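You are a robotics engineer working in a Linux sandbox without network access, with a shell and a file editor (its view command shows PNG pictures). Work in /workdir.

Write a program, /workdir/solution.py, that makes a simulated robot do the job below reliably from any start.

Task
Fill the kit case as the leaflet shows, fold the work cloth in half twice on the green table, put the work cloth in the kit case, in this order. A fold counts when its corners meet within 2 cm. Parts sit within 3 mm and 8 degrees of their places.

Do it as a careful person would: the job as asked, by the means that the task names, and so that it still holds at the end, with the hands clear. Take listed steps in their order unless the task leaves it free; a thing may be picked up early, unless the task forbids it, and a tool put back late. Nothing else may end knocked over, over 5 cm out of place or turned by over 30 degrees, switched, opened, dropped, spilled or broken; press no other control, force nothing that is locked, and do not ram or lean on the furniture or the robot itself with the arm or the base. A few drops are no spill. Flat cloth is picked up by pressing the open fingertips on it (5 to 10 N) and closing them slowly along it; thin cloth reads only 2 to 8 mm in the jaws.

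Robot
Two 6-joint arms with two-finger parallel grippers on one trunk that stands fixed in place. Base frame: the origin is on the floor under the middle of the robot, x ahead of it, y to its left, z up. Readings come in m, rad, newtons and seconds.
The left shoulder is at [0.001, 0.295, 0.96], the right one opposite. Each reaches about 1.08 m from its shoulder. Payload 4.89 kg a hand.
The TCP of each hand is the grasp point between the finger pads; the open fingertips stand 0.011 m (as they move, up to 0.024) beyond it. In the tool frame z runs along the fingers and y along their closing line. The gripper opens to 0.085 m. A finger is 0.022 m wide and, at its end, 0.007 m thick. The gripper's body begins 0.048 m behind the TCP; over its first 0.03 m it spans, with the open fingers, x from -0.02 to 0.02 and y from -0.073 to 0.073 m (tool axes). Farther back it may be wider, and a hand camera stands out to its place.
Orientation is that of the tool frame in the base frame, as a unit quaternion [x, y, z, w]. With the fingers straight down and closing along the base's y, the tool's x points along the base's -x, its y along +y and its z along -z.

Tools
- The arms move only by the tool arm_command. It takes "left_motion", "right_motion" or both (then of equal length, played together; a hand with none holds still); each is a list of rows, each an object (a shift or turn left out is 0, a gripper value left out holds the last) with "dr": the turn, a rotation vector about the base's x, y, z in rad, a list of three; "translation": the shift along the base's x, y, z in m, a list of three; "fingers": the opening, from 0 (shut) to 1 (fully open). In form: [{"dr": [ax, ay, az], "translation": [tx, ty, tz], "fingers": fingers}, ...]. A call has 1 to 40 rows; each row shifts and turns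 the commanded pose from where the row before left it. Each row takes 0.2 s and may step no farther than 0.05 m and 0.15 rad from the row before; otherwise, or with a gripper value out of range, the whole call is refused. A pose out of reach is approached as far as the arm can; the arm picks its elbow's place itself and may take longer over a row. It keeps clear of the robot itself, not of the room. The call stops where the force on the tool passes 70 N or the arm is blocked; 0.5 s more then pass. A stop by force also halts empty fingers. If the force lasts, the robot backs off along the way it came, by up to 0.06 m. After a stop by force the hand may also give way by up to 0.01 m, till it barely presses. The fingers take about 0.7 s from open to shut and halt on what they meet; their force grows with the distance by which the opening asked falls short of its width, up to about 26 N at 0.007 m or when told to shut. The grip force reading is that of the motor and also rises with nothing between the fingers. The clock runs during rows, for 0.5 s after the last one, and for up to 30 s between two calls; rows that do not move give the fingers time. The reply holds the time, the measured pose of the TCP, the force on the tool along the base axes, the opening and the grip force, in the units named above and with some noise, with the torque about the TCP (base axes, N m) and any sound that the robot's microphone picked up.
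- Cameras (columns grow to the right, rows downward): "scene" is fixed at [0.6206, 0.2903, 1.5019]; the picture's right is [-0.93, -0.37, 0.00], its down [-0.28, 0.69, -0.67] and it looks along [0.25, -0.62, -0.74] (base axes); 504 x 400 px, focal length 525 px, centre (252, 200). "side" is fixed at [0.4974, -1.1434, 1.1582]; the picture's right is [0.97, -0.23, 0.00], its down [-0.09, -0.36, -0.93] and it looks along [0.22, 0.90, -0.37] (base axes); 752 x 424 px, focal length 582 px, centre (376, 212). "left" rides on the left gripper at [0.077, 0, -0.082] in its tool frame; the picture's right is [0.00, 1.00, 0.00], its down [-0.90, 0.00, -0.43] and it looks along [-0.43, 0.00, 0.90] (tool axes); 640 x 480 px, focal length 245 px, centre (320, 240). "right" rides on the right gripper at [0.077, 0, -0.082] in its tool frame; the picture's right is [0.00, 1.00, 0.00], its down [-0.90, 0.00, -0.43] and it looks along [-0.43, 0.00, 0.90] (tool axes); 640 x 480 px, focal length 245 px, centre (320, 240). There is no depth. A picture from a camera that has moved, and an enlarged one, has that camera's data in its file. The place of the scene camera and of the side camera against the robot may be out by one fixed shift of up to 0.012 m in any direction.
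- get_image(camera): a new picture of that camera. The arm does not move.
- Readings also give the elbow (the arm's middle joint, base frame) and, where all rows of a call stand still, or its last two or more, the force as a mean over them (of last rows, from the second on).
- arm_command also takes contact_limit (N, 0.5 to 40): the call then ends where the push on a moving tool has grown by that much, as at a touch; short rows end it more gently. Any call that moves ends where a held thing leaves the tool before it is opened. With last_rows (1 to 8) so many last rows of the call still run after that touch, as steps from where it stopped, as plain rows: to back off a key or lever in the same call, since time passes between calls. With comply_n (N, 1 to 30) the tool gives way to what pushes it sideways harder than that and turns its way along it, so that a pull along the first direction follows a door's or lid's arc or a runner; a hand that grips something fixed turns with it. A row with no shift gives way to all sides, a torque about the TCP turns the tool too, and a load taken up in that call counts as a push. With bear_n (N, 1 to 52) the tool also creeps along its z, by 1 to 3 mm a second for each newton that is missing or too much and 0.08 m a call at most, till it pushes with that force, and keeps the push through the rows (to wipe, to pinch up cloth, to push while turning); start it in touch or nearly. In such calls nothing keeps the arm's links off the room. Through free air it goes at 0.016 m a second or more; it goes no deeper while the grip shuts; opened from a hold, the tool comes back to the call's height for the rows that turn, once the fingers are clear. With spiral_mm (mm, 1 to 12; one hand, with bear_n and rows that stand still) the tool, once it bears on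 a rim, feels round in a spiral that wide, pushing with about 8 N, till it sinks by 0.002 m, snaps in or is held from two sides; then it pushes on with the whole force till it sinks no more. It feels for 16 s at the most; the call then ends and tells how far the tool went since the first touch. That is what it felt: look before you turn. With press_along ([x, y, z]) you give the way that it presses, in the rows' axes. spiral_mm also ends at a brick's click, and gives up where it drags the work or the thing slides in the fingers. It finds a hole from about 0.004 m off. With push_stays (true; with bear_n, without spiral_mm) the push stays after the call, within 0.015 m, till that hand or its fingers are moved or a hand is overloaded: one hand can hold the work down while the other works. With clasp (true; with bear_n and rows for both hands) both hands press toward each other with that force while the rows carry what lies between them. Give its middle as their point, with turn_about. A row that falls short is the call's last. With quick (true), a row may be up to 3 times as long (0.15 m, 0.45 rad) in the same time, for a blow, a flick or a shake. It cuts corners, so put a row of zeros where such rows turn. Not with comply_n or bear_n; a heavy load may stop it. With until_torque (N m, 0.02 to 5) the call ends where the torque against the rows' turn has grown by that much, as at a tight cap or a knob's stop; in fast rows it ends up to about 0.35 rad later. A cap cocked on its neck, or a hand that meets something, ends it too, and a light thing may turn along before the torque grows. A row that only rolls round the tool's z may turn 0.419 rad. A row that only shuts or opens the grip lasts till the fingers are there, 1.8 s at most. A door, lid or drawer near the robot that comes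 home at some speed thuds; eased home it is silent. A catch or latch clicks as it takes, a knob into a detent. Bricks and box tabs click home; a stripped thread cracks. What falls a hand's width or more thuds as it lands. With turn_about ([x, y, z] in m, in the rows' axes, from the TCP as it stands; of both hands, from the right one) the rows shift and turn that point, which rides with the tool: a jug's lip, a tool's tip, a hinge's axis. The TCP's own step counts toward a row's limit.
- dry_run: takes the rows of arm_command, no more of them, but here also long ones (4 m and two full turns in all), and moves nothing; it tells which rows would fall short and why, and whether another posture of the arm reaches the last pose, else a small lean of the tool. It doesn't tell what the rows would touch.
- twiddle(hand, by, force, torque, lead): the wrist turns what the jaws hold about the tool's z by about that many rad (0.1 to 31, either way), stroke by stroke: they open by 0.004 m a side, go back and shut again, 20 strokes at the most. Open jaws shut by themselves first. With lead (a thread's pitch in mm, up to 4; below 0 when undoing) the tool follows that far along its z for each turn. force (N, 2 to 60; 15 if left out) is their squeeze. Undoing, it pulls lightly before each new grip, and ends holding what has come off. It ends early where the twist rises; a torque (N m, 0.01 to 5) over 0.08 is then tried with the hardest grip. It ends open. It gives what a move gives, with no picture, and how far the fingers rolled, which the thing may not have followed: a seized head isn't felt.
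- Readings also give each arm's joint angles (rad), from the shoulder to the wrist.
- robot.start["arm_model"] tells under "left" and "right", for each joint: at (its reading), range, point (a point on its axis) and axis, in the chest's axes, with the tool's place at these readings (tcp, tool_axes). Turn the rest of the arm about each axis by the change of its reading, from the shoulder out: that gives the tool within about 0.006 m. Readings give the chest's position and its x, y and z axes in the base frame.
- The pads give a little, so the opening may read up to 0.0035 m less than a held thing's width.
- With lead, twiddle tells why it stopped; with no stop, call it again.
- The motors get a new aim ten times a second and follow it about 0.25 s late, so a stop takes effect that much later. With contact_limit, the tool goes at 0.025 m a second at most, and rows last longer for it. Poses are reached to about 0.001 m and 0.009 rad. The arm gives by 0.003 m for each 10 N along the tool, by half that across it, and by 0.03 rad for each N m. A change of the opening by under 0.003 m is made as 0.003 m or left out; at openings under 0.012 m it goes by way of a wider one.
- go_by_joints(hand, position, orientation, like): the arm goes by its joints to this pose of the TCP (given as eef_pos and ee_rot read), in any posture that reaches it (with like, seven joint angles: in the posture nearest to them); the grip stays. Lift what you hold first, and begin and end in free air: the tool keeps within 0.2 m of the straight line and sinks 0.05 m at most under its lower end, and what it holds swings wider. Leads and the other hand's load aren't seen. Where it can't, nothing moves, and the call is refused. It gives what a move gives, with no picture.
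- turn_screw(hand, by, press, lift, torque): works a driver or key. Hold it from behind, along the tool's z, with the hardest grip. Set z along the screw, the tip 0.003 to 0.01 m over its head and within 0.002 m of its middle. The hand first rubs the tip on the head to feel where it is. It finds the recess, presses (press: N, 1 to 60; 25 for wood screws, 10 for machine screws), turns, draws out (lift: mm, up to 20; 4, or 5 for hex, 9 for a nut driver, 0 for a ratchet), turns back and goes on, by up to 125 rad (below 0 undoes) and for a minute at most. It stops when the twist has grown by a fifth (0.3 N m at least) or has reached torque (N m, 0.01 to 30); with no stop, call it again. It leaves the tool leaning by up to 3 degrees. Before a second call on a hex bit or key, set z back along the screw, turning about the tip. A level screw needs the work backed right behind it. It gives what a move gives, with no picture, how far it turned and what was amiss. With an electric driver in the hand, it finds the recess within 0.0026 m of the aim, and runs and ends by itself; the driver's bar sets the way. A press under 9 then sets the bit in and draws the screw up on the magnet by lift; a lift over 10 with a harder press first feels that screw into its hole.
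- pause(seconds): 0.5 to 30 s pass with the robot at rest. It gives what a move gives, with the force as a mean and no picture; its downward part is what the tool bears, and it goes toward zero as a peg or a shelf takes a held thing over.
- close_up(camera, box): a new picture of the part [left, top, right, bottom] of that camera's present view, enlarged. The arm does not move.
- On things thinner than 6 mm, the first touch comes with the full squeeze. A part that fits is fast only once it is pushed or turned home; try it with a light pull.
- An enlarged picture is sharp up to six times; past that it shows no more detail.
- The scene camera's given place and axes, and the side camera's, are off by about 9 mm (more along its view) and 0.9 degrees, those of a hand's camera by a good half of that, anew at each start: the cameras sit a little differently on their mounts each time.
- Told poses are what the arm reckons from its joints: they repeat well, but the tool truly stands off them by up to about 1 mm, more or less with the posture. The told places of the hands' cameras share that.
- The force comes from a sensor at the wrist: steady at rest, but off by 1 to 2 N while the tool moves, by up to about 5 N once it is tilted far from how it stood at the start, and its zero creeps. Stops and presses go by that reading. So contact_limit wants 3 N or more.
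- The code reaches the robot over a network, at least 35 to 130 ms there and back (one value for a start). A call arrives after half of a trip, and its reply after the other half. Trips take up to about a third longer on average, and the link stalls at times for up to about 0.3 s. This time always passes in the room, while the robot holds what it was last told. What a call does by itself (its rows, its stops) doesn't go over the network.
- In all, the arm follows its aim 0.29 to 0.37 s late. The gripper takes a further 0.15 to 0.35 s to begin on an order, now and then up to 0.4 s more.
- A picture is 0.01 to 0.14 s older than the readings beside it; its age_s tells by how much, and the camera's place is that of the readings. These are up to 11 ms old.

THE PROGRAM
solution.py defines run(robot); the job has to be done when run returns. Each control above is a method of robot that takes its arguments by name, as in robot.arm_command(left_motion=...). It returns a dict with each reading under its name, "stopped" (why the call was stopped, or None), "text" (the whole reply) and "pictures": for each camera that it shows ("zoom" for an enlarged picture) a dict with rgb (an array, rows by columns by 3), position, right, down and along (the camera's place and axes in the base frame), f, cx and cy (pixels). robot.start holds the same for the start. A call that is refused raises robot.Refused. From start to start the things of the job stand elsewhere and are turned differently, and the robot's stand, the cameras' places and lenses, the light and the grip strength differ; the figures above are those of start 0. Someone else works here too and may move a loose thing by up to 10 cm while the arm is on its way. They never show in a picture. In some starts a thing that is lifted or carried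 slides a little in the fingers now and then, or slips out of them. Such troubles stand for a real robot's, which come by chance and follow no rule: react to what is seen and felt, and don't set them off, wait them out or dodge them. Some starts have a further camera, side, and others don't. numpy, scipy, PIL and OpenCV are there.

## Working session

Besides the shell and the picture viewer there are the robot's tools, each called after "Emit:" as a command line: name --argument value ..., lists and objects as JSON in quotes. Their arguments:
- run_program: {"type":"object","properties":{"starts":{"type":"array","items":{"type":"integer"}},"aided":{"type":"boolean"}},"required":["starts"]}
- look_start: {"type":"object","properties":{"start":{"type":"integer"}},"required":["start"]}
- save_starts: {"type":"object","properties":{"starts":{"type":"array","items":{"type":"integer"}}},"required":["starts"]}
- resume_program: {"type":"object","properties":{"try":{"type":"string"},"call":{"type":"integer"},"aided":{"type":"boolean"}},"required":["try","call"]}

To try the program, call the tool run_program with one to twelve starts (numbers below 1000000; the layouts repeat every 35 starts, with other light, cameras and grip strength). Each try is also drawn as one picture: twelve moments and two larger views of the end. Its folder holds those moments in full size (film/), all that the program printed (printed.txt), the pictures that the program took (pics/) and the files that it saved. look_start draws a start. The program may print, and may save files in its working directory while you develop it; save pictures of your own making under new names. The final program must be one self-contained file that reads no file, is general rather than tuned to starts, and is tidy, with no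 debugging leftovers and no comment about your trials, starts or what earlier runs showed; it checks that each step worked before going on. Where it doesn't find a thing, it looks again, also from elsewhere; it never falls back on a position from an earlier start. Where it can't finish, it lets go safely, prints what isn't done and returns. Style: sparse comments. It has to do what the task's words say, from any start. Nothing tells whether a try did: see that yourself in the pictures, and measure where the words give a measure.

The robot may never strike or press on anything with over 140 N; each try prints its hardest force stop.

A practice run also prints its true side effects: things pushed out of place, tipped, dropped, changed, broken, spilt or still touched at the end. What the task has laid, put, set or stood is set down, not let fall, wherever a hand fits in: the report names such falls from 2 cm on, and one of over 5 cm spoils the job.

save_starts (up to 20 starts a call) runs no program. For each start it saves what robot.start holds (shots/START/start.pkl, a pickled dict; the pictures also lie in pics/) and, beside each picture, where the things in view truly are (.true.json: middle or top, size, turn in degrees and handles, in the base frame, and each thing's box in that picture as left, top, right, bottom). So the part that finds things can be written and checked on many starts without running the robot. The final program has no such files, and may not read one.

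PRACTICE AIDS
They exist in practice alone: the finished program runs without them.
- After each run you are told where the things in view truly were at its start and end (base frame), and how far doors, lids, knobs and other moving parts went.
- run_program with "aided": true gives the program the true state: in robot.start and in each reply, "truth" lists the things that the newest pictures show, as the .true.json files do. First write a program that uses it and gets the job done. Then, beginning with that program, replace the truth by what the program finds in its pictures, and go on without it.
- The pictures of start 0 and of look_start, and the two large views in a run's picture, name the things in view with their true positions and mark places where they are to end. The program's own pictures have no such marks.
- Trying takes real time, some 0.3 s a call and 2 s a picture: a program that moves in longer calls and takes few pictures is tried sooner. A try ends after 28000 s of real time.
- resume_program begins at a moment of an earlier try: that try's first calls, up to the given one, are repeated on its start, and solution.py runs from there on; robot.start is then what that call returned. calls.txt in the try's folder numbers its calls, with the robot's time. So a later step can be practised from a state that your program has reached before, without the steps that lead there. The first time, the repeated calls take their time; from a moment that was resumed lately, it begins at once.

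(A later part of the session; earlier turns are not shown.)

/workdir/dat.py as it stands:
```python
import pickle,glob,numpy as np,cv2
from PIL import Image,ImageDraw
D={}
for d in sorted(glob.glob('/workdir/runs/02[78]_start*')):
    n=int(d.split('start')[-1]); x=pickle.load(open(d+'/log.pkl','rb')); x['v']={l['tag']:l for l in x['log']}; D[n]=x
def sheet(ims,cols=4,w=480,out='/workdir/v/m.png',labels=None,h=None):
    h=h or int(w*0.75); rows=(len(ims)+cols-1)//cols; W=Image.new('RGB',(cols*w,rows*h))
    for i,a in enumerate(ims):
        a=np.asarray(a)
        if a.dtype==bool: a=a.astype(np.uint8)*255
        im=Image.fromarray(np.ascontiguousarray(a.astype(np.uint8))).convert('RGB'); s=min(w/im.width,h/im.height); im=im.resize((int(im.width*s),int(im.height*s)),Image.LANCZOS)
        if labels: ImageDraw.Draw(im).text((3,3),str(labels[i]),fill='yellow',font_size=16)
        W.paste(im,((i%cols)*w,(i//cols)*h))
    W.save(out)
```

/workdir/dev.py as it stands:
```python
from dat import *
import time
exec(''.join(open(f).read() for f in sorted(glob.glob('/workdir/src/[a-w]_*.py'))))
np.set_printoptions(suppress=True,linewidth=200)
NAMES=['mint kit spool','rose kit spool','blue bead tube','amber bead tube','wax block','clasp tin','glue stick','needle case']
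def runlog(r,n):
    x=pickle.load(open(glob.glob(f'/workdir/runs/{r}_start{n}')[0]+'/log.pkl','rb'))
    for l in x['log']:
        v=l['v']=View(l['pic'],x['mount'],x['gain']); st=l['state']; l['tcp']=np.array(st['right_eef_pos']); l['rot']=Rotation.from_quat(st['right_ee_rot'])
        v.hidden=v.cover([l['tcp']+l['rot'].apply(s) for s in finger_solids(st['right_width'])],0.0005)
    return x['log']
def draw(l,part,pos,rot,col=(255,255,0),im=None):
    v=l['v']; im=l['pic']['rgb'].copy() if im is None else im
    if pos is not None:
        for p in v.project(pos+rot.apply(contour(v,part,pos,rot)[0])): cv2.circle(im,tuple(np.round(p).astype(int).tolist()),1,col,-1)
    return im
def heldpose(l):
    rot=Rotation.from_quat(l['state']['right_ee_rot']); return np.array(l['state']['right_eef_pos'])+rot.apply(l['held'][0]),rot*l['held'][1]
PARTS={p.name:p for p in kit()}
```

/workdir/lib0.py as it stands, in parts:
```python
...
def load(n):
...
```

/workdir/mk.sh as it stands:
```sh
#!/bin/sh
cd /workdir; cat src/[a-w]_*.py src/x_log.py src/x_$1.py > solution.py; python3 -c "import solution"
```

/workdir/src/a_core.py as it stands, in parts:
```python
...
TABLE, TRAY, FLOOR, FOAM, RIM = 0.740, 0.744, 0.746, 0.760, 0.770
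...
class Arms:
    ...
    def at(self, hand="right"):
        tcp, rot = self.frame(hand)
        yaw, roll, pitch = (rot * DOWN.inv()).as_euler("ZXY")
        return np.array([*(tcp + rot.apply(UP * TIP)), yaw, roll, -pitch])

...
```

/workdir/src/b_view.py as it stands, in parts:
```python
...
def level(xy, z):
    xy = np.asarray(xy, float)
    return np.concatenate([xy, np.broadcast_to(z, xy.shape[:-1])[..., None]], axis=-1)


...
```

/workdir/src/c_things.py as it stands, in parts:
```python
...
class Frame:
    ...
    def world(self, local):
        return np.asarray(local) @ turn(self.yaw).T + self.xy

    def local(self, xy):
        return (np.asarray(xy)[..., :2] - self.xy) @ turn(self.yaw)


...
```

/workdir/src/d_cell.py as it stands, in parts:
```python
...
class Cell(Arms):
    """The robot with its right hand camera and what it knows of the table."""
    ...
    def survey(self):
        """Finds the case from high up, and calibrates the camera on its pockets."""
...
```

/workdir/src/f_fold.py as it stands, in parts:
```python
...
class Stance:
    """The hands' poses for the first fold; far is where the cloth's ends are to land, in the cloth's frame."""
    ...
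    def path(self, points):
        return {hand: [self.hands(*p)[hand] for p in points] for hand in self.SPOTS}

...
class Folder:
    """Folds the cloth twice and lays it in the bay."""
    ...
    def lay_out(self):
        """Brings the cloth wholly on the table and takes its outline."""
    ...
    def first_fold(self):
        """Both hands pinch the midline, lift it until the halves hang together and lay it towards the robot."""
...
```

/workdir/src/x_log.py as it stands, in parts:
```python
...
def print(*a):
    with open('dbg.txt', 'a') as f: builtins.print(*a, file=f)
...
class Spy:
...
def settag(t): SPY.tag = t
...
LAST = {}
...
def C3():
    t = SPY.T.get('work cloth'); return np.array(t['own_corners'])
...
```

View /workdir/v/m.png

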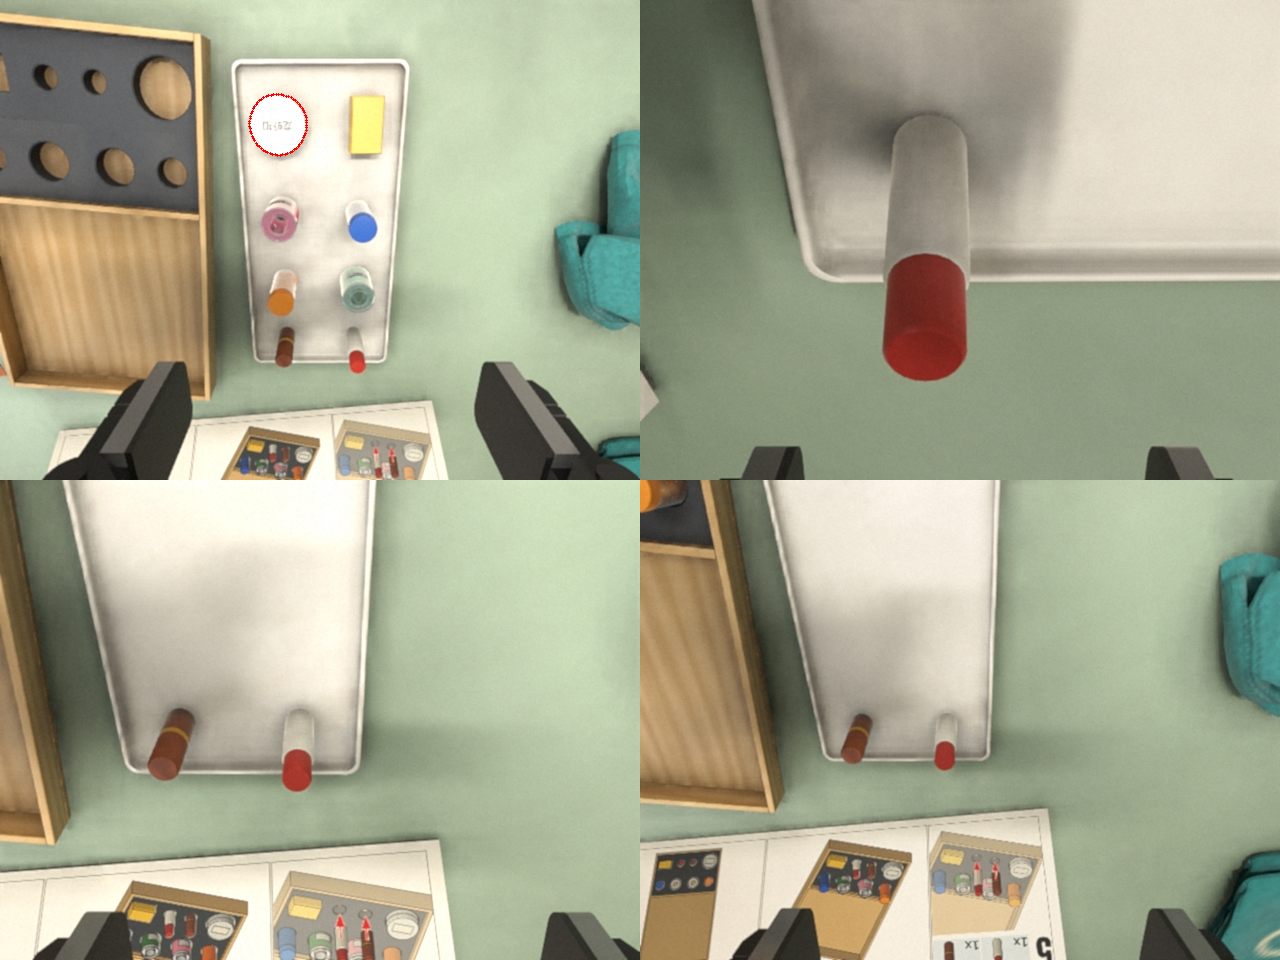

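```bash
cd /workdir; cat > t38.py <<'E'
from dev import *
import sys
from PIL import Image
L=runlog(sys.argv[1],int(sys.argv[2]))
ims=[cv2.resize(l['pic']['rgb'],(640,480)) for l in L if l['tag'] in sys.argv[3].split(',')]
ims=[ims[int(i)] for i in sys.argv[4].split(',')] if len(sys.argv)>4 else ims
ims+= [ims[0]*0]*(len(ims)%2)
Image.fromarray(np.vstack([np.hstack(ims[i:i+2]) for i in range(0,len(ims),2)])).save('v/m.png')
E
python3 t38.py 059 204 first_fold 1,2,3,5; grep -H "stance" runs/05[3-9]*/dbg.txt | sed 's/runs.//; s/.dbg.txt: *stance//' > /tmp/a; grep -H "RES fold1" runs/05[3-9]*/dbg.txt | sed 's/runs.//; s/.dbg.txt:RES fold1//; s/mid.*//' > /tmp/b; join /tmp/a /tmp/b | sed 's/edges//; s/lean//' | awk '{print}' | cut -c1-130
```

```text
053_start20 [ 0.621 -0.513] 0  30 0 0.085  [ 0.566 -0.696] L [-8. 1.] R [1. 1.]
053_start30 [ 0.643 -0.514] 0  35 0 0.065  [ 0.568 -0.7 ] L [-5. 0.] R [1. 1.]
053_start6 [ 0.663 -0.464] 0  25 0 0.055  [ 0.568 -0.647] L [-9. -0.] R [1. 2.]
053_start7 [ 0.665 -0.495] 0  35 0 0.055  [ 0.57 -0.698] L [-7. -0.] R [0. 0.]
054_start48 [ 0.705 -0.411] 0  25 0 0.055  [ 0.57 -0.596] L [-5. -1.] R [ 1. -1.]
054_start50 [ 0.705 -0.42 ] 0  25 0 0.055  [ 0.57 -0.593] L [-4. -1.] R [0. 0.]
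054_start51 [ 0.693 -0.451] 0  30 0 0.065  [ 0.618 -0.648] L [-7. 1.] R [1. 1.]
054_start52 [ 0.704 -0.445] 1  30 0 0.055  [ 0.568 -0.643] L [-2. -1.] R [ 1. -1.]
054_start56 [ 0.703 -0.421] 0  25 0 0.055  [ 0.568 -0.597] L [-4. -1.] R [0. 1.]
054_start57 [ 0.708 -0.426] 2  25 0 0.055  [ 0.57 -0.596] L [-5. -1.] R [ 2. -1.]
054_start58 [ 0.706 -0.43 ] 2  25 0 0.055  [ 0.568 -0.597] L [-8. 0.] R [0. 1.]
054_start59 [ 0.701 -0.439] -2  30 0 0.055  [ 0.568 -0.645] L [-4. -0.] R [1. 1.]
054_start60 [ 0.701 -0.423] 0  25 0 0.055  [ 0.566 -0.596] L [-5. 0.] R [ 2. -0.]
054_start61 [ 0.705 -0.43 ] 1  25 0 0.055  [ 0.568 -0.596] L [-8. 1.] R [2. 2.]
054_start62 [ 0.705 -0.446] 2  30 0 0.055  [ 0.568 -0.648] L [-6. -1.] R [0. 0.]
055_start63 [ 0.685 -0.444] 0  25 0 0.055  [ 0.57 -0.646] L [-8. 0.] R [1. 2.]
055_start64 [ 0.601 -0.532] -3  35 0 0.107  [ 0.568 -0.746] L [-8. -0.] R [0. 0.]
055_start66 [ 0.661 -0.477] 0  30 0 0.055  [ 0.566 -0.696] L [-4. -1.] R [ 2. -0.]
055_start67 [ 0.701 -0.419] 0  25 0 0.055  [ 0.566 -0.597] L [-6. 1.] R [2. 1.]
055_start69 [ 0.653 -0.505] 0  35 10 0.105  [ 0.618 -0.696] L [-8. -1.] R [-0. 1.]
055_start70 [ 0.626 -0.563] 5  45 10 0.1  [ 0.586 -0.747] L [-9. -0.] R [0. 2.]
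055_start71 [ 0.641 -0.513] 0  35 0 0.065  [ 0.566 -0.698] L [-5. 0.] R [ 3. -0.]
055_start72 [ 0.713 -0.415] 6  25 0 0.055  [ 0.57 -0.597] L [-3. -2.] R [ 1. -1.]
055_start85 [ 0.703 -0.42 ] 0  25 0 0.055  [ 0.568 -0.596] L [-5. -0.] R [2. 0.]
055_start89 [ 0.603 -0.539] 0  35 0 0.105  [ 0.568 -0.746] L [-5. -1.] R [ 1. -0.]
059_start201 [ 0.707 -0.43 ] 3  25 0 0.055  [ 0.568 -0.595] L [-5. -1.] R [ 1. -0.]
059_start202 [ 0.705 -0.447] 2  30 0 0.055  [ 0.568 -0.647] L [-5. -1.] R [ 1. -0.]
059_start203 [ 0.703 -0.443] 0  30 0 0.055  [ 0.568 -0.646] L [-4. -1.] R [ 2. -1.]
059_start204 [ 0.599 -0.53 ] -4  35 0 0.107  [ 0.566 -0.749] L [2. 5.] R [ 8. -22.]
059_start205 [ 0.641 -0.514] 0  35 0 0.065  [ 0.566 -0.699] L [-2. 0.] R [ 3. -0.]
059_start206 [ 0.665 -0.479] 0  30 0 0.055  [ 0.57 -0.696] L [-7. 1.] R [1. 1.]
059_start207 [ 0.703 -0.42 ] 0  25 0 0.055  [ 0.568 -0.598] L [-5. -1.] R [-2. -1.]
059_start208 [ 0.689 -0.456] 0  30 0 0.065  [ 0.614 -0.649] L [-4. 1.] R [3. 1.]
059_start209 [ 0.651 -0.503] 0  35 0 0.105  [ 0.616 -0.696] L [-6. 0.] R [ 1. -0.]
059_start210 [ 0.61 -0.557] 5  40 0 0.1  [ 0.57 -0.749] L [-4. -1.] R [ 3. -0.]
059_start211 [ 0.643 -0.511] 0  35 0 0.065  [ 0.568 -0.697] L [-5. -1.] R [ 2. -1.]
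```

View /workdir/v/m.png

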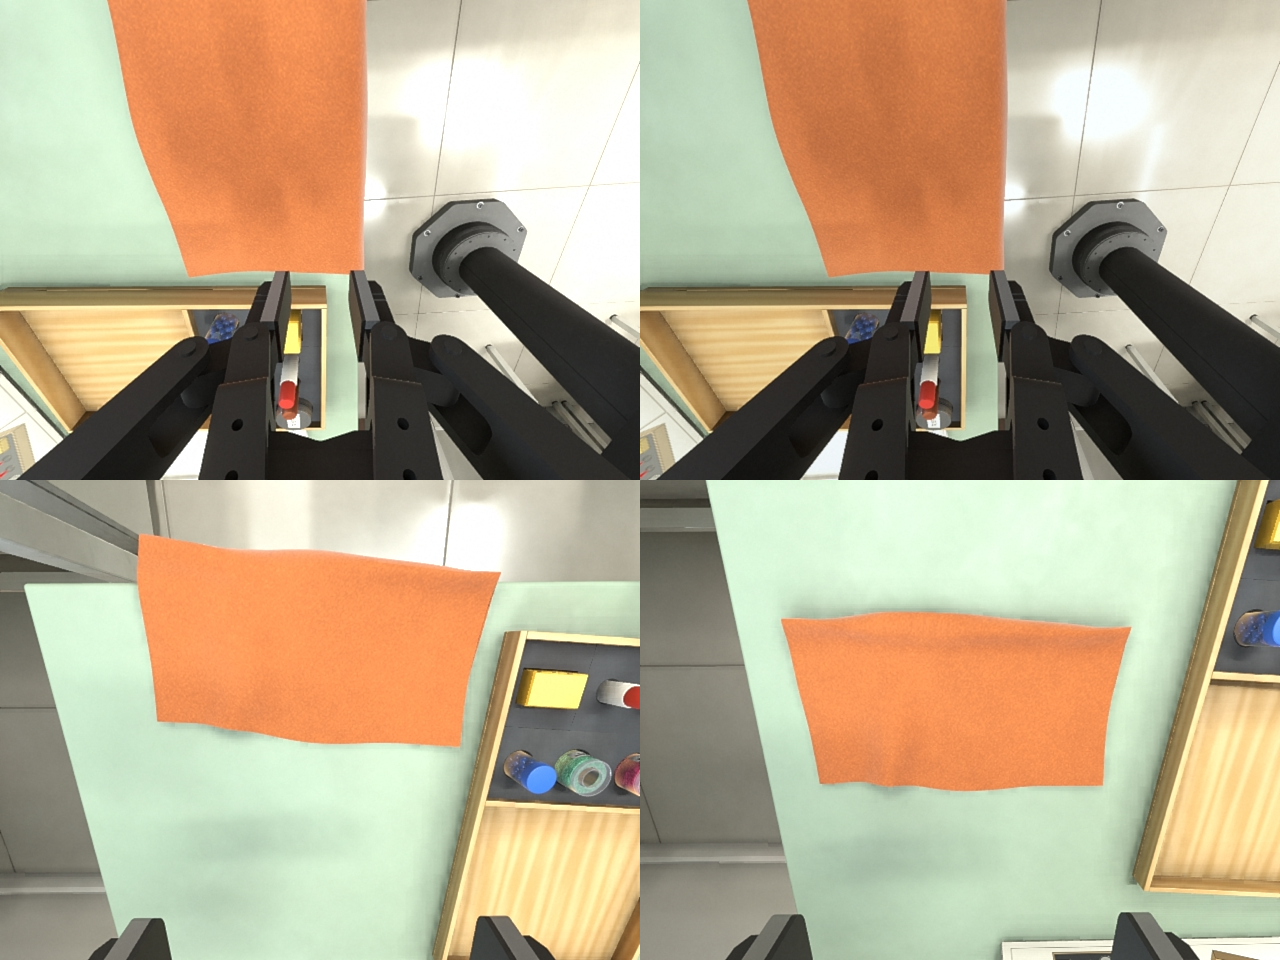

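```bash
cd /workdir; cat src/x_f1.py src/x_cloth.py src/x_exp.py; for r in 048 049 050 051 052; do grep -H "RES fold1" runs/${r}*/dbg.txt | sed 's/runs.//; s/.dbg.txt:RES fold1//; s/mid.*//' ; done | tr '\n' ';'
```

```text
def tr(cell, tag, pics=False):
    SPY.get_image(camera='right')
    if pics: SPY.get_image(camera='left')
    C = C3(); F = LAST['F']; B = LAST['off']; order = np.argsort((B[:, 0] > 0.02) * 10 - B[:, 1])
    print('TR', tag, np.round(np.c_[F.local(C), C[:, 2] - TABLE][order] * 1e3).astype(int).tolist(), mm(cell.width('left')), mm(cell.width()))
_pinch = Folder.pinch
def pinch(s, *a):
    fold_before(s); tr(s.cell, 'before', True); print('NOTE att', [(np.round(s.cell.at(h)[3:] / DEG, 2).tolist(), mm(s.cell.at(h)[2] - TABLE).item()) for h in ('left', 'right')])
    _pinch(s, *a); tr(s.cell, 'pinched', True); LAST['moves'] = 0
    print('NOTE att', [(np.round(s.cell.at(h)[3:] / DEG, 2).tolist(), s.cell.force(h).round(1).tolist()) for h in ('left', 'right')])
Folder.pinch = pinch
def mv(s, r, *a, **k):
    if 'moves' in LAST and LAST['moves'] < 3:
        LAST['moves'] += 1; tr(s, 'move', LAST['moves'] < 3)
hook(Cell, 'move', mv)
def run(robot):
    global SPY
    SPY = Spy(robot); cell = Cell(SPY); SPY.cell = cell
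    try:
        cell.survey()
        for p in cell.parts: p.seated = True; p.pos = level(cell.case.world(p.pocket), FLOOR)
        f = Folder(cell); f.survey(); f.first_fold(); f.lay_out()
    except Trouble as e:
        print('TROUBLE', e); builtins.print('TROUBLE', e)
    finally:
        pickle.dump(dict(log=SPY.log, mount=cell.mount, gain=cell.gain), open('log.pkl', 'wb'))
def run(robot):
    global SPY
    SPY = Spy(robot); cell = Cell(SPY); SPY.cell = cell
    try:
        cell.survey()
        for p in cell.parts: p.seated = True; p.pos = level(cell.case.world(p.pocket), FLOOR)
        Folder(cell).run()
    except Trouble as e:
        print('TROUBLE', e); builtins.print('TROUBLE', e)
    finally:
        finale(cell); pickle.dump(dict(log=SPY.log, mount=cell.mount, gain=cell.gain), open('log.pkl', 'wb'))
fold0 = Folder.fold
def key(): return int(np.argmin([np.linalg.norm(np.array(c) - SPY.cell.case.xy) for c in VAR]))
VAR = {(0.75, -0.205): dict(s=0.065, end=45, h=0.85), (0.783, -0.14): dict(s=0.05, end=45, h=0.95), (0.789, -0.151): dict(s=0.065, end=45, h=0.7)}
def fold(self, f):
    if f.width > 0.2: return fold0(self, f)
    cell = self.cell; P = list(VAR.values())[key()]; print('NOTE', P, self.edges)
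    self.lay_out0(); ye = self.edges[1]; w = 0.06
    goal = Frame((self.edges[0] + 0.24, ye + 0.13 - 0.028), np.pi / 2)
    c = self.cloth; c.yaw -= np.pi / 2; self.shove([Frame(goal.xy, 0.0)]); c.yaw += np.pi / 2
    c.follow(self.see()); fold_before(self, 'ab')
    B, A = c.corners[0], c.corners[1]
    xh = c.world((B[0], B[1] + P['s']))[0]
    def low(dy, z, roll, w=w):
        p = pose((xh, ye + dy), TABLE + z, 0, roll * DEG); p[:3] += attitude(p).apply([0, w / 2, tip_rise(w)]); return p
    cell.travel(low(-0.05, 0.03, 42), jaws=w)
    cell.move([low(-0.045, -0.03, 47), low(-0.012, -0.028, 50), low(-0.006, 0.004, 50)], step=0.01); trace(cell, 'under')
    ws = np.linspace(w, 0.004, 9); way = [low(-0.006, 0.004, 50, x) for x in ws[1:]]
    rows = cell.plan({'right': way})['right']
    for r, x in zip(rows, ws[1:]): r['fingers'] = x / JAW
    cell.play({'right': rows + [{'fingers': 0}] * 3}); trace(cell, 'pinched', True)
    x0, y0 = c.local(cell.at()); x1 = A[0] + (B[0] - x0); m, r = (x0 + x1) / 2, (x0 - x1) / 2
    def at(x, z, roll): return pose(c.world((x, y0)), TABLE + z, c.yaw - np.pi / 2, roll * DEG)
    def arc(phis): return [at(m + r * np.cos(p * DEG), P['h'] * abs(r) * np.sin(p * DEG) + 0.004 + 0.014 * p / 180, np.interp(p, [0, 20, 130, 180], [50, 45, -P['end'], -P['end']])) for p in phis]
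    cell.move(arc(range(15, 91, 15)), step=0.012); trace(cell, 'top', True)
    cell.move(arc(range(105, 151, 15)), step=0.012); trace(cell, '150', True)
    cell.move(arc(range(165, 181, 15)), step=0.012); trace(cell, 'laid', True)
    upper = attitude(cell.at()).apply([0, -0.003, 0]).tolist(); way = np.r_[heading(c.yaw), 0]
    cell.play({'right': [{"fingers": 0.1 * k, "translation": upper} for k in range(1, 4)] + [{"fingers": 0.3}] * 2}); trace(cell, 'open')
    p = cell.at()
    cell.move([p + np.r_[way * 0.035 + UP * 0.012, 0, 0, 0], p + np.r_[way * 0.045 + UP * 0.06, 0, 20 * DEG, 0]], step=0.012); trace(cell, 'left', True)
    c.xy = c.world((0.065, 0))
Folder.fold = fold
Folder.lay_out0 = lambda s: setattr(s, 'cloth', s.see())
Folder.stow = lambda s: s.see()
def run(robot):
    global SPY
    SPY = Spy(robot); cell = Cell(SPY); SPY.cell = cell
    try:
        cell.survey()
        for p in cell.parts: p.seated = True; p.pos = level(cell.case.world(p.pocket), FLOOR)
        Folder(cell).run()
    except Trouble as e:
        print('TROUBLE', e); builtins.print('TROUBLE', e)
    finally:
        cl('end'); pickle.dump(dict(log=SPY.log, mount=cell.mount, gain=cell.gain), open('log.pkl', 'wb'))
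051_start0 L [-9. -0.] R [0. 1.] ;052_start14 L [-4.  1.] R [3. 1.] ;052_start16 L [-7.  0.] R [ 1. -0.] ;052_start19 L [-9.  0.] R [2. 3.] ;052_start29 L [-8.  1.] R [1. 2.] ;052_start33 L [-8.  0.] R [1. 1.] ;052_start34 L [-8.  1.] R [1. 1.] ;052_start5 L [-5. -0.] R [0. 0.] ;
```

```bash
cd /workdir; cat > src/x_f2.py <<'E'
def tr(cell, tag, pics=False):
    SPY.get_image(camera='right')
    if 'side' in SPY.start['pictures']:
        c = SPY.start['pictures']['side']; d = np.array([c['right'], c['down'], c['along']]) @ (cell.at()[:3] + [0, 0.1, -0.05] - np.array(c['position'])); u, v = c['cx'] + c['f'] * d[0] / d[2], c['cy'] + c['f'] * d[1] / d[2]
        u = np.clip(u, 200, 552); v = np.clip(v, 150, 274); SPY.close_up(camera='side', box=[int(u - 200), int(v - 150), int(u + 200), int(v + 150)])
    C = C3(); F = LAST['F']; B = LAST['off']; order = np.argsort((B[:, 0] > 0.05) * 10 - B[:, 1])
    print('TR', tag, np.round(np.c_[F.local(C), C[:, 2] - TABLE][order] * 1e3).astype(int).tolist(), [np.round(np.r_[F.local(cell.at(h)), cell.at(h)[2] - TABLE] * 1e3).astype(int).tolist() for h in ('left', 'right')])
_carry = Folder.carry
def carry(s, paths, step):
    settag('trace')
    n = len(paths['right'])
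    for i in range(n):
        if n == 3 and i == 1:
            for k in (0.4, 0.6, 0.8):
                _carry(s, {h: [p[0] + k * (p[1] - p[0])] for h, p in paths.items()}, step); tr(s.cell, k)
        ok = _carry(s, {h: p[i:i + 1] for h, p in paths.items()}, step); tr(s.cell, i)
    settag('after')
    return ok
Folder.carry = carry
def run(robot):
    global SPY
    SPY = Spy(robot); cell = Cell(SPY); SPY.cell = cell
    try:
        cell.survey()
        for p in cell.parts: p.seated = True; p.pos = level(cell.case.world(p.pocket), FLOOR)
        f = Folder(cell); f.survey(); f.lay_out(); f.first_fold(); f.lay_out()
    except Trouble as e:
        print('TROUBLE', e); builtins.print('TROUBLE', e)
    finally:
        pickle.dump(dict(log=SPY.log, mount=cell.mount, gain=cell.gain), open('log.pkl', 'wb'))
E
./mk.sh f2; python3 - <<'E'
import pickle,glob
print([int(f.split('/')[1]) for f in glob.glob('shots/*/start.pkl') if 'side' in pickle.load(open(f,'rb'))['pictures'] and int(f.split('/')[1])%35 in (0,19,29,34)])
E
ls runs/059_start204/pics/000* runs/059_start209/pics/000* runs/059_start210/pics/000* | grep side
```

```text
[35, 19, 29, 0, 34]
runs/059_start204/pics/000_side.json
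runs/059_start204/pics/000_side.png
runs/059_start209/pics/000_side.json
runs/059_start209/pics/000_side.png
runs/059_start210/pics/000_side.json
runs/059_start210/pics/000_side.png
```

Emit:
run_program --starts '[204,29,209,19]' --aided true

```text
start 204: the program ran to its end; ended at 134 s after 91 calls; force stops 0; side effects: none; picture: runs/060_start204/film.png
truly, at the start (base frame, m): kit case middle [0.76, -0.301, 0.755], turned -93.0 degrees; amber bead tube middle [0.82, -0.13, 0.772], turned -88.0 degrees; rose kit spool middle [0.756, -0.133, 0.766], turned -88.0 degrees; mint kit spool middle [0.818, -0.064, 0.766], turned -88.0 degrees; blue bead tube middle [0.754, -0.067, 0.772], turned -88.0 degrees; clasp tin middle [0.684, -0.134, 0.759], turned -88.0 degrees; needle case middle [0.878, -0.128, 0.77], turned -88.0 degrees; glue stick middle [0.876, -0.062, 0.775], turned -88.0 degrees; wax block middle [0.682, -0.067, 0.76], turned 2.0 degrees; work cloth middle [0.806, -0.573, 0.741], its own corners [[0.673, -0.436, 0.741], [0.669, -0.697, 0.741], [0.931, -0.705, 0.741], [0.936, -0.445, 0.741]], 100% lying open; green table top [0.9, -0.145, 0.74], turned -90.0 degrees; kit case top [0.824, -0.304, 0.746], turned -93.0 degrees; teal t-shirt middle [0.757, 0.217, 0.762], its own corners (two of the hem, then the upper outer ends) [[0.706, 0.21, 0.745], [0.725, 0.219, 0.742], [0.795, 0.16, 0.741], [0.673, 0.295, 0.741]], the middle of its top edge [0.805, 0.261, 0.742], 23% lying open; goods tray middle [0.773, -0.099, 0.746], turned -88.0 degrees
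truly, at the end (base frame, m): kit case middle [0.76, -0.301, 0.755], turned -93.0 degrees; amber bead tube middle [0.82, -0.13, 0.772], turned -88.0 degrees; rose kit spool middle [0.756, -0.133, 0.766], turned -88.0 degrees; mint kit spool middle [0.818, -0.064, 0.766], turned -88.0 degrees; blue bead tube middle [0.754, -0.067, 0.772], turned -88.0 degrees; clasp tin middle [0.684, -0.134, 0.759], turned -88.0 degrees; needle case middle [0.878, -0.128, 0.77], turned -88.0 degrees; glue stick middle [0.876, -0.062, 0.775], turned -88.0 degrees; wax block middle [0.682, -0.067, 0.76], turned 2.0 degrees; work cloth middle [0.761, -0.577, 0.742], its own corners [[0.828, -0.445, 0.741], [0.822, -0.706, 0.742], [0.823, -0.704, 0.742], [0.82, -0.445, 0.743]], 53% lying open; green table top [0.9, -0.145, 0.74], turned -90.0 degrees; kit case top [0.824, -0.304, 0.746], turned -93.0 degrees; kit leaflet middle [1.089, -0.324, 0.873], turned -89.0 degrees; teal t-shirt middle [0.757, 0.217, 0.762], its own corners (two of the hem, then the upper outer ends) [[0.706, 0.21, 0.745], [0.725, 0.219, 0.742], [0.795, 0.16, 0.741], [0.673, 0.295, 0.741]], the middle of its top edge [0.805, 0.261, 0.742], 23% lying open

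start 29: the program ran to its end; ended at 114 s after 92 calls; force stops 0; side effects: none; picture: runs/060_start29/film.png
truly, at the start (base frame, m): kit case middle [0.76, -0.301, 0.755], turned -93.0 degrees; amber bead tube middle [0.82, -0.13, 0.772], turned -88.0 degrees; rose kit spool middle [0.756, -0.133, 0.766], turned -88.0 degrees; mint kit spool middle [0.818, -0.064, 0.766], turned -88.0 degrees; blue bead tube middle [0.754, -0.067, 0.772], turned -88.0 degrees; clasp tin middle [0.684, -0.134, 0.759], turned -88.0 degrees; needle case middle [0.878, -0.128, 0.77], turned -88.0 degrees; glue stick middle [0.876, -0.062, 0.775], turned -88.0 degrees; wax block middle [0.682, -0.067, 0.76], turned 2.0 degrees; work cloth middle [0.806, -0.573, 0.741], its own corners [[0.673, -0.436, 0.741], [0.669, -0.697, 0.741], [0.931, -0.705, 0.741], [0.936, -0.445, 0.741]], 100% lying open; green table top [0.9, -0.145, 0.74], turned -90.0 degrees; kit case top [0.824, -0.304, 0.746], turned -93.0 degrees; goods tray middle [0.773, -0.099, 0.746], turned -88.0 degrees; teal t-shirt middle [0.757, 0.217, 0.762], its own corners (two of the hem, then the upper outer ends) [[0.706, 0.21, 0.745], [0.725, 0.219, 0.742], [0.795, 0.16, 0.741], [0.673, 0.295, 0.741]], the middle of its top edge [0.805, 0.261, 0.742], 23% lying open
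truly, at the end (base frame, m): kit case middle [0.76, -0.301, 0.755], turned -93.0 degrees; amber bead tube middle [0.82, -0.13, 0.772], turned -88.0 degrees; rose kit spool middle [0.756, -0.133, 0.766], turned -88.0 degrees; mint kit spool middle [0.818, -0.064, 0.766], turned -88.0 degrees; blue bead tube middle [0.754, -0.067, 0.772], turned -88.0 degrees; clasp tin middle [0.684, -0.134, 0.759], turned -88.0 degrees; needle case middle [0.878, -0.128, 0.77], turned -88.0 degrees; glue stick middle [0.876, -0.062, 0.775], turned -88.0 degrees; wax block middle [0.682, -0.067, 0.76], turned 2.0 degrees; work cloth middle [0.764, -0.576, 0.742], its own corners [[0.832, -0.444, 0.741], [0.824, -0.705, 0.742], [0.825, -0.703, 0.743], [0.824, -0.444, 0.743]], 52% lying open; green table top [0.9, -0.145, 0.74], turned -90.0 degrees; kit case top [0.824, -0.304, 0.746], turned -93.0 degrees; kit leaflet middle [1.089, -0.324, 0.873], turned -89.0 degrees; teal t-shirt middle [0.757, 0.217, 0.762], its own corners (two of the hem, then the upper outer ends) [[0.706, 0.21, 0.745], [0.725, 0.219, 0.742], [0.795, 0.16, 0.741], [0.673, 0.295, 0.741]], the middle of its top edge [0.805, 0.261, 0.742], 23% lying open

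start 209: the program ran to its end; ended at 121 s after 91 calls; force stops 0; side effects: none; picture: runs/060_start209/film.png
truly, at the start (base frame, m): kit case middle [0.808, -0.263, 0.755], turned -94.0 degrees; amber bead tube middle [0.867, -0.084, 0.772], turned -90.0 degrees; rose kit spool middle [0.803, -0.083, 0.766], turned -90.0 degrees; mint kit spool middle [0.868, -0.018, 0.766], turned -90.0 degrees; blue bead tube middle [0.804, -0.017, 0.772], turned -90.0 degrees; clasp tin middle [0.731, -0.082, 0.759], turned -90.0 degrees; needle case middle [0.925, -0.084, 0.77], turned -90.0 degrees; glue stick middle [0.926, -0.018, 0.775], turned -90.0 degrees; wax block middle [0.732, -0.015, 0.76], turned 0.0 degrees; work cloth middle [0.78, -0.554, 0.741], its own corners [[0.647, -0.418, 0.741], [0.643, -0.678, 0.741], [0.906, -0.685, 0.741], [0.91, -0.425, 0.741]], 100% lying open; green table top [0.95, -0.095, 0.74], turned -90.0 degrees; kit case top [0.872, -0.268, 0.746], turned -94.0 degrees; calculator middle [0.5, -0.83, 0.81], turned 174.0 degrees; goods tray middle [0.822, -0.05, 0.746], turned -90.0 degrees; teal t-shirt middle [0.807, 0.267, 0.762], its own corners (two of the hem, then the upper outer ends) [[0.756, 0.26, 0.745], [0.775, 0.269, 0.742], [0.845, 0.21, 0.741], [0.723, 0.345, 0.741]], the middle of its top edge [0.855, 0.311, 0.742], 23% lying open; order card middle [0.32, -0.82, 0.8], turned 176.0 degrees
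truly, at the end (base frame, m): kit case middle [0.808, -0.263, 0.755], turned -94.0 degrees; amber bead tube middle [0.867, -0.084, 0.772], turned -90.0 degrees; rose kit spool middle [0.803, -0.083, 0.766], turned -90.0 degrees; mint kit spool middle [0.868, -0.018, 0.766], turned -90.0 degrees; blue bead tube middle [0.804, -0.017, 0.772], turned -90.0 degrees; clasp tin middle [0.731, -0.082, 0.759], turned -90.0 degrees; needle case middle [0.925, -0.084, 0.77], turned -90.0 degrees; glue stick middle [0.926, -0.018, 0.775], turned -90.0 degrees; wax block middle [0.732, -0.015, 0.76], turned 0.0 degrees; work cloth middle [0.813, -0.534, 0.742], its own corners [[0.881, -0.402, 0.741], [0.873, -0.662, 0.741], [0.874, -0.662, 0.742], [0.873, -0.402, 0.743]], 53% lying open; green table top [0.95, -0.095, 0.74], turned -90.0 degrees; kit case top [0.872, -0.268, 0.746], turned -94.0 degrees

start 19: the program ran to its end; ended at 134 s after 91 calls; force stops 0; side effects: none; picture: runs/060_start19/film.png
truly, at the start (base frame, m): kit case middle [0.753, -0.299, 0.755], turned -93.0 degrees; amber bead tube middle [0.801, -0.133, 0.772], turned -90.0 degrees; rose kit spool middle [0.737, -0.133, 0.766], turned -90.0 degrees; mint kit spool middle [0.801, -0.067, 0.766], turned -90.0 degrees; blue bead tube middle [0.737, -0.067, 0.772], turned -90.0 degrees; clasp tin middle [0.665, -0.132, 0.759], turned -90.0 degrees; needle case middle [0.859, -0.133, 0.77], turned -90.0 degrees; glue stick middle [0.859, -0.067, 0.775], turned -90.0 degrees; wax block middle [0.665, -0.065, 0.76], turned 0.0 degrees; work cloth middle [0.829, -0.583, 0.741], its own corners [[0.673, -0.474, 0.741], [0.718, -0.73, 0.741], [0.977, -0.688, 0.741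], [0.932, -0.432, 0.741]], 100% lying open; green table top [0.9, -0.145, 0.74], turned -90.0 degrees; kit case top [0.817, -0.302, 0.746], turned -93.0 degrees; teal t-shirt middle [0.757, 0.217, 0.762], its own corners (two of the hem, then the upper outer ends) [[0.706, 0.21, 0.745], [0.725, 0.218, 0.742], [0.795, 0.159, 0.741], [0.673, 0.295, 0.741]], the middle of its top edge [0.805, 0.261, 0.742], 23% lying open; goods tray middle [0.755, -0.1, 0.746], turned -90.0 degrees
truly, at the end (base frame, m): kit case middle [0.753, -0.299, 0.755], turned -93.0 degrees; amber bead tube middle [0.801, -0.133, 0.772], turned -90.0 degrees; rose kit spool middle [0.737, -0.133, 0.766], turned -90.0 degrees; mint kit spool middle [0.801, -0.067, 0.766], turned -90.0 degrees; blue bead tube middle [0.737, -0.067, 0.772], turned -90.0 degrees; clasp tin middle [0.665, -0.132, 0.759], turned -90.0 degrees; needle case middle [0.859, -0.133, 0.77], turned -90.0 degrees; glue stick middle [0.859, -0.067, 0.775], turned -90.0 degrees; wax block middle [0.665, -0.065, 0.76], turned 0.0 degrees; work cloth middle [0.762, -0.576, 0.742], its own corners [[0.828, -0.443, 0.741], [0.825, -0.703, 0.741], [0.824, -0.702, 0.743], [0.82, -0.444, 0.743]], 53% lying open; green table top [0.9, -0.145, 0.74], turned -90.0 degrees; kit case top [0.817, -0.302, 0.746], turned -93.0 degrees; teal t-shirt middle [0.757, 0.217, 0.762], its own corners (two of the hem, then the upper outer ends) [[0.706, 0.21, 0.745], [0.725, 0.218, 0.742], [0.795, 0.159, 0.741], [0.673, 0.295, 0.741]], the middle of its top edge [0.805, 0.261, 0.742], 23% lying open
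```

```bash
cd /workdir; for s in 204 29 209 19; do echo == $s; grep -E "stance|TR|RES" runs/060_start$s/dbg.txt | sed 's/, / /g'; done
```

```text
== 204
   stance [ 0.601 -0.544] 0 lean 35 10 0.105 edges [ 0.566 -0.748]
TR 0 [[-40 134 -50] [-37 -126 -50] [88 131 1] [90 -129 1]] [[2 93 63] [0 -101 57]]
TR 0.4 [[4 133 1] [0 -127 1] [88 132 1] [89 -128 1]] [[42 94 99] [39 -102 92]]
TR 0.6 [[30 131 1] [27 -128 1] [88 131 4] [89 -128 1]] [[61 93 116] [58 -103 108]]
TR 0.8 [[79 130 2] [78 -129 6] [102 130 18] [86 -127 10]] [[79 93 131] [76 -103 124]]
TR 1 [[99 130 20] [91 -129 23] [127 129 37] [107 -128 27]] [[99 92 149] [96 -104 141]]
TR 2 [[109 130 9] [101 -128 11] [135 130 27] [115 -127 16]] [[109 93 138] [106 -104 129]]
TR 0 [[112 131 1] [108 -129 1] [114 129 2] [111 -127 1]] [[98 93 112] [95 -103 105]]
TR 1 [[111 131 1] [108 -129 1] [108 130 3] [109 -127 2]] [[48 94 87] [45 -103 80]]
TR 2 [[105 129 1] [96 -131 2] [98 129 3] [97 -129 3]] [[-1 93 52] [-4 -102 45]]
TR 3 [[88 128 1] [77 -132 2] [80 129 3] [78 -130 2]] [[-32 93 28] [-35 -102 22]]
RES fold1 L [-8. -0.] R [1. 2.] mid [46.  2.] size [259. 114.] 292
== 29
   stance [ 0.605 -0.543] 0 lean 35 10 0.105 edges [ 0.57  -0.746]
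TR 0 [[-50 130 -51] [-48 -130 -46] [93 128 1] [86 -132 1]] [[3 94 61] [1 -101 58]]
TR 0.4 [[-4 128 1] [0 -131 1] [92 128 1] [87 -132 1]] [[41 93 99] [39 -103 92]]
TR 0.6 [[24 129 1] [25 -130 1] [92 129 1] [87 -131 1]] [[61 94 115] [58 -102 109]]
TR 0.8 [[73 128 1] [72 -131 4] [97 129 14] [85 -129 8]] [[79 93 132] [77 -103 123]]
TR 1 [[100 128 15] [90 -132 21] [117 128 31] [106 -130 25]] [[99 93 148] [96 -103 140]]
TR 2 [[117 128 6] [108 -132 11] [127 128 22] [118 -130 16]] [[108 93 138] [106 -104 130]]
TR 0 [[118 128 1] [106 -131 1] [119 126 2] [108 -130 1]] [[98 93 113] [95 -103 104]]
TR 1 [[117 127 1] [105 -132 1] [111 127 3] [107 -130 2]] [[48 93 87] [46 -102 81]]
TR 2 [[106 127 1] [95 -133 2] [99 127 3] [96 -131 3]] [[-2 93 51] [-4 -102 45]]
TR 3 [[89 127 1] [76 -133 2] [82 127 3] [77 -132 3]] [[-31 93 29] [-34 -101 22]]
RES fold1 L [-7. -0.] R [1. 1.] mid [40.  0.] size [259. 118.] 305
== 209
   stance [ 0.651 -0.506] 0 lean 35 10 0.105 edges [ 0.616 -0.695]
TR 0 [[-47 133 -50] [-43 -127 -49] [89 131 1] [89 -130 1]] [[3 94 63] [0 -102 57]]
TR 0.4 [[0 131 1] [2 -129 1] [89 131 1] [87 -129 1]] [[41 93 99] [38 -102 92]]
TR 0.6 [[29 130 1] [25 -129 1] [85 131 3] [88 -129 1]] [[60 93 116] [58 -103 108]]
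TR 0.8 [[68 127 1] [77 -130 6] [106 128 16] [93 -127 10]] [[79 93 131] [77 -103 124]]
TR 1 [[99 129 16] [93 -130 23] [126 127 34] [107 -128 27]] [[97 93 148] [95 -103 141]]
TR 2 [[112 129 6] [105 -129 11] [140 127 25] [120 -128 16]] [[108 93 137] [106 -104 129]]
TR 0 [[123 127 1] [108 -128 1] [135 118 1] [110 -128 1]] [[98 93 114] [96 -103 106]]
TR 1 [[112 131 1] [107 -129 1] [110 130 3] [109 -128 2]] [[48 93 88] [45 -103 80]]
TR 2 [[102 130 1] [95 -130 1] [95 130 3] [96 -129 3]] [[-2 93 52] [-4 -102 45]]
TR 3 [[88 129 1] [77 -132 1] [80 129 3] [77 -131 3]] [[-31 93 28] [-35 -101 22]]
RES fold1 L [-8. -0.] R [1. 1.] mid [43.  2.] size [258. 117.] 302
== 19
   stance [ 0.601 -0.543] 0 lean 35 10 0.105 edges [ 0.566 -0.748]
TR 0 [[-42 131 -52] [-46 -128 -48] [88 130 1] [90 -130 1]] [[4 93 62] [0 -102 57]]
TR 0.4 [[3 131 1] [3 -129 1] [88 131 1] [87 -129 1]] [[43 94 100] [39 -102 92]]
TR 0.6 [[29 130 1] [24 -129 1] [82 130 1] [89 -129 1]] [[60 93 115] [57 -103 108]]
TR 0.8 [[92 128 1] [79 -130 7] [102 128 16] [89 -129 10]] [[81 93 131] [77 -103 124]]
TR 1 [[115 128 17] [100 -131 23] [120 128 33] [112 -129 27]] [[99 92 148] [96 -104 140]]
TR 2 [[124 129 8] [111 -130 12] [134 128 24] [123 -129 17]] [[109 93 138] [105 -104 129]]
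TR 0 [[115 128 1] [108 -130 1] [116 125 2] [110 -129 1]] [[99 93 113] [96 -104 105]]
TR 1 [[114 130 1] [106 -130 1] [109 128 3] [107 -129 2]] [[50 93 88] [45 -103 80]]
TR 2 [[105 129 1] [95 -131 1] [97 128 3] [95 -130 3]] [[-1 94 51] [-4 -101 45]]
TR 3 [[91 127 1] [78 -132 1] [83 127 3] [77 -131 3]] [[-31 93 28] [-34 -102 23]]
RES fold1 L [-8. -1.] R [0. 2.] mid [44.  2.] size [259. 115.] 296
```

```bash
cd /workdir; cat > src/x_f3.py <<'E'
LAYS = {
 'cur': [(-0.01, 0.105, 40), (-0.06, 0.08, 45), (-0.11, 0.045, 50), (-0.14, 0.022, 50)],
 'steep': [(0.0, 0.095, 40), (-0.06, 0.08, 45), (-0.11, 0.045, 50), (-0.14, 0.022, 50)],
 'shal': [(-0.03, 0.105, 40), (-0.065, 0.08, 45), (-0.11, 0.045, 50), (-0.14, 0.022, 50)],
}
def pairs(tag):
    SPY.get_image(camera='right')
    C = C3(); F = LAST['F']; B = LAST['off']; order = np.argsort((B[:, 0] > 0.05) * 10 - B[:, 1]); P = F.local(C)[order] * 1e3
    print('TR', tag, 'L', (P[2] - P[0]).round().astype(int).tolist(), 'R', (P[3] - P[1]).round().astype(int).tolist(), 'x', P[:2, 0].round().astype(int).tolist())
_stance = Folder.stance
def stance(s):
    LAST['st'] = _stance(s); return LAST['st']
Folder.stance = stance
_carry = Folder.carry
def carry(s, paths, step):
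    st = LAST['st']
    if len(paths['right']) == 3: return _carry(s, paths, step)
    for k in range(4):
        for name, lay in LAYS.items():
            _carry(s, st.path(lay), 0.012); pairs(name)
            if not _carry(s, st.path([(-0.1, 0.07, 45), (-0.06, 0.125, 40), *Stance.LIFT]), 0.02): return False
    return _carry(s, paths, step)
Folder.carry = carry
def run(robot):
    global SPY
    SPY = Spy(robot); cell = Cell(SPY); SPY.cell = cell
    try:
        cell.survey()
        for p in cell.parts: p.seated = True; p.pos = level(cell.case.world(p.pocket), FLOOR)
        f = Folder(cell); f.survey(); f.lay_out(); f.first_fold(); f.lay_out()
    except Trouble as e:
        print('TROUBLE', e); builtins.print('TROUBLE', e)
E
./mk.sh f3
```

```text
(no output)
```

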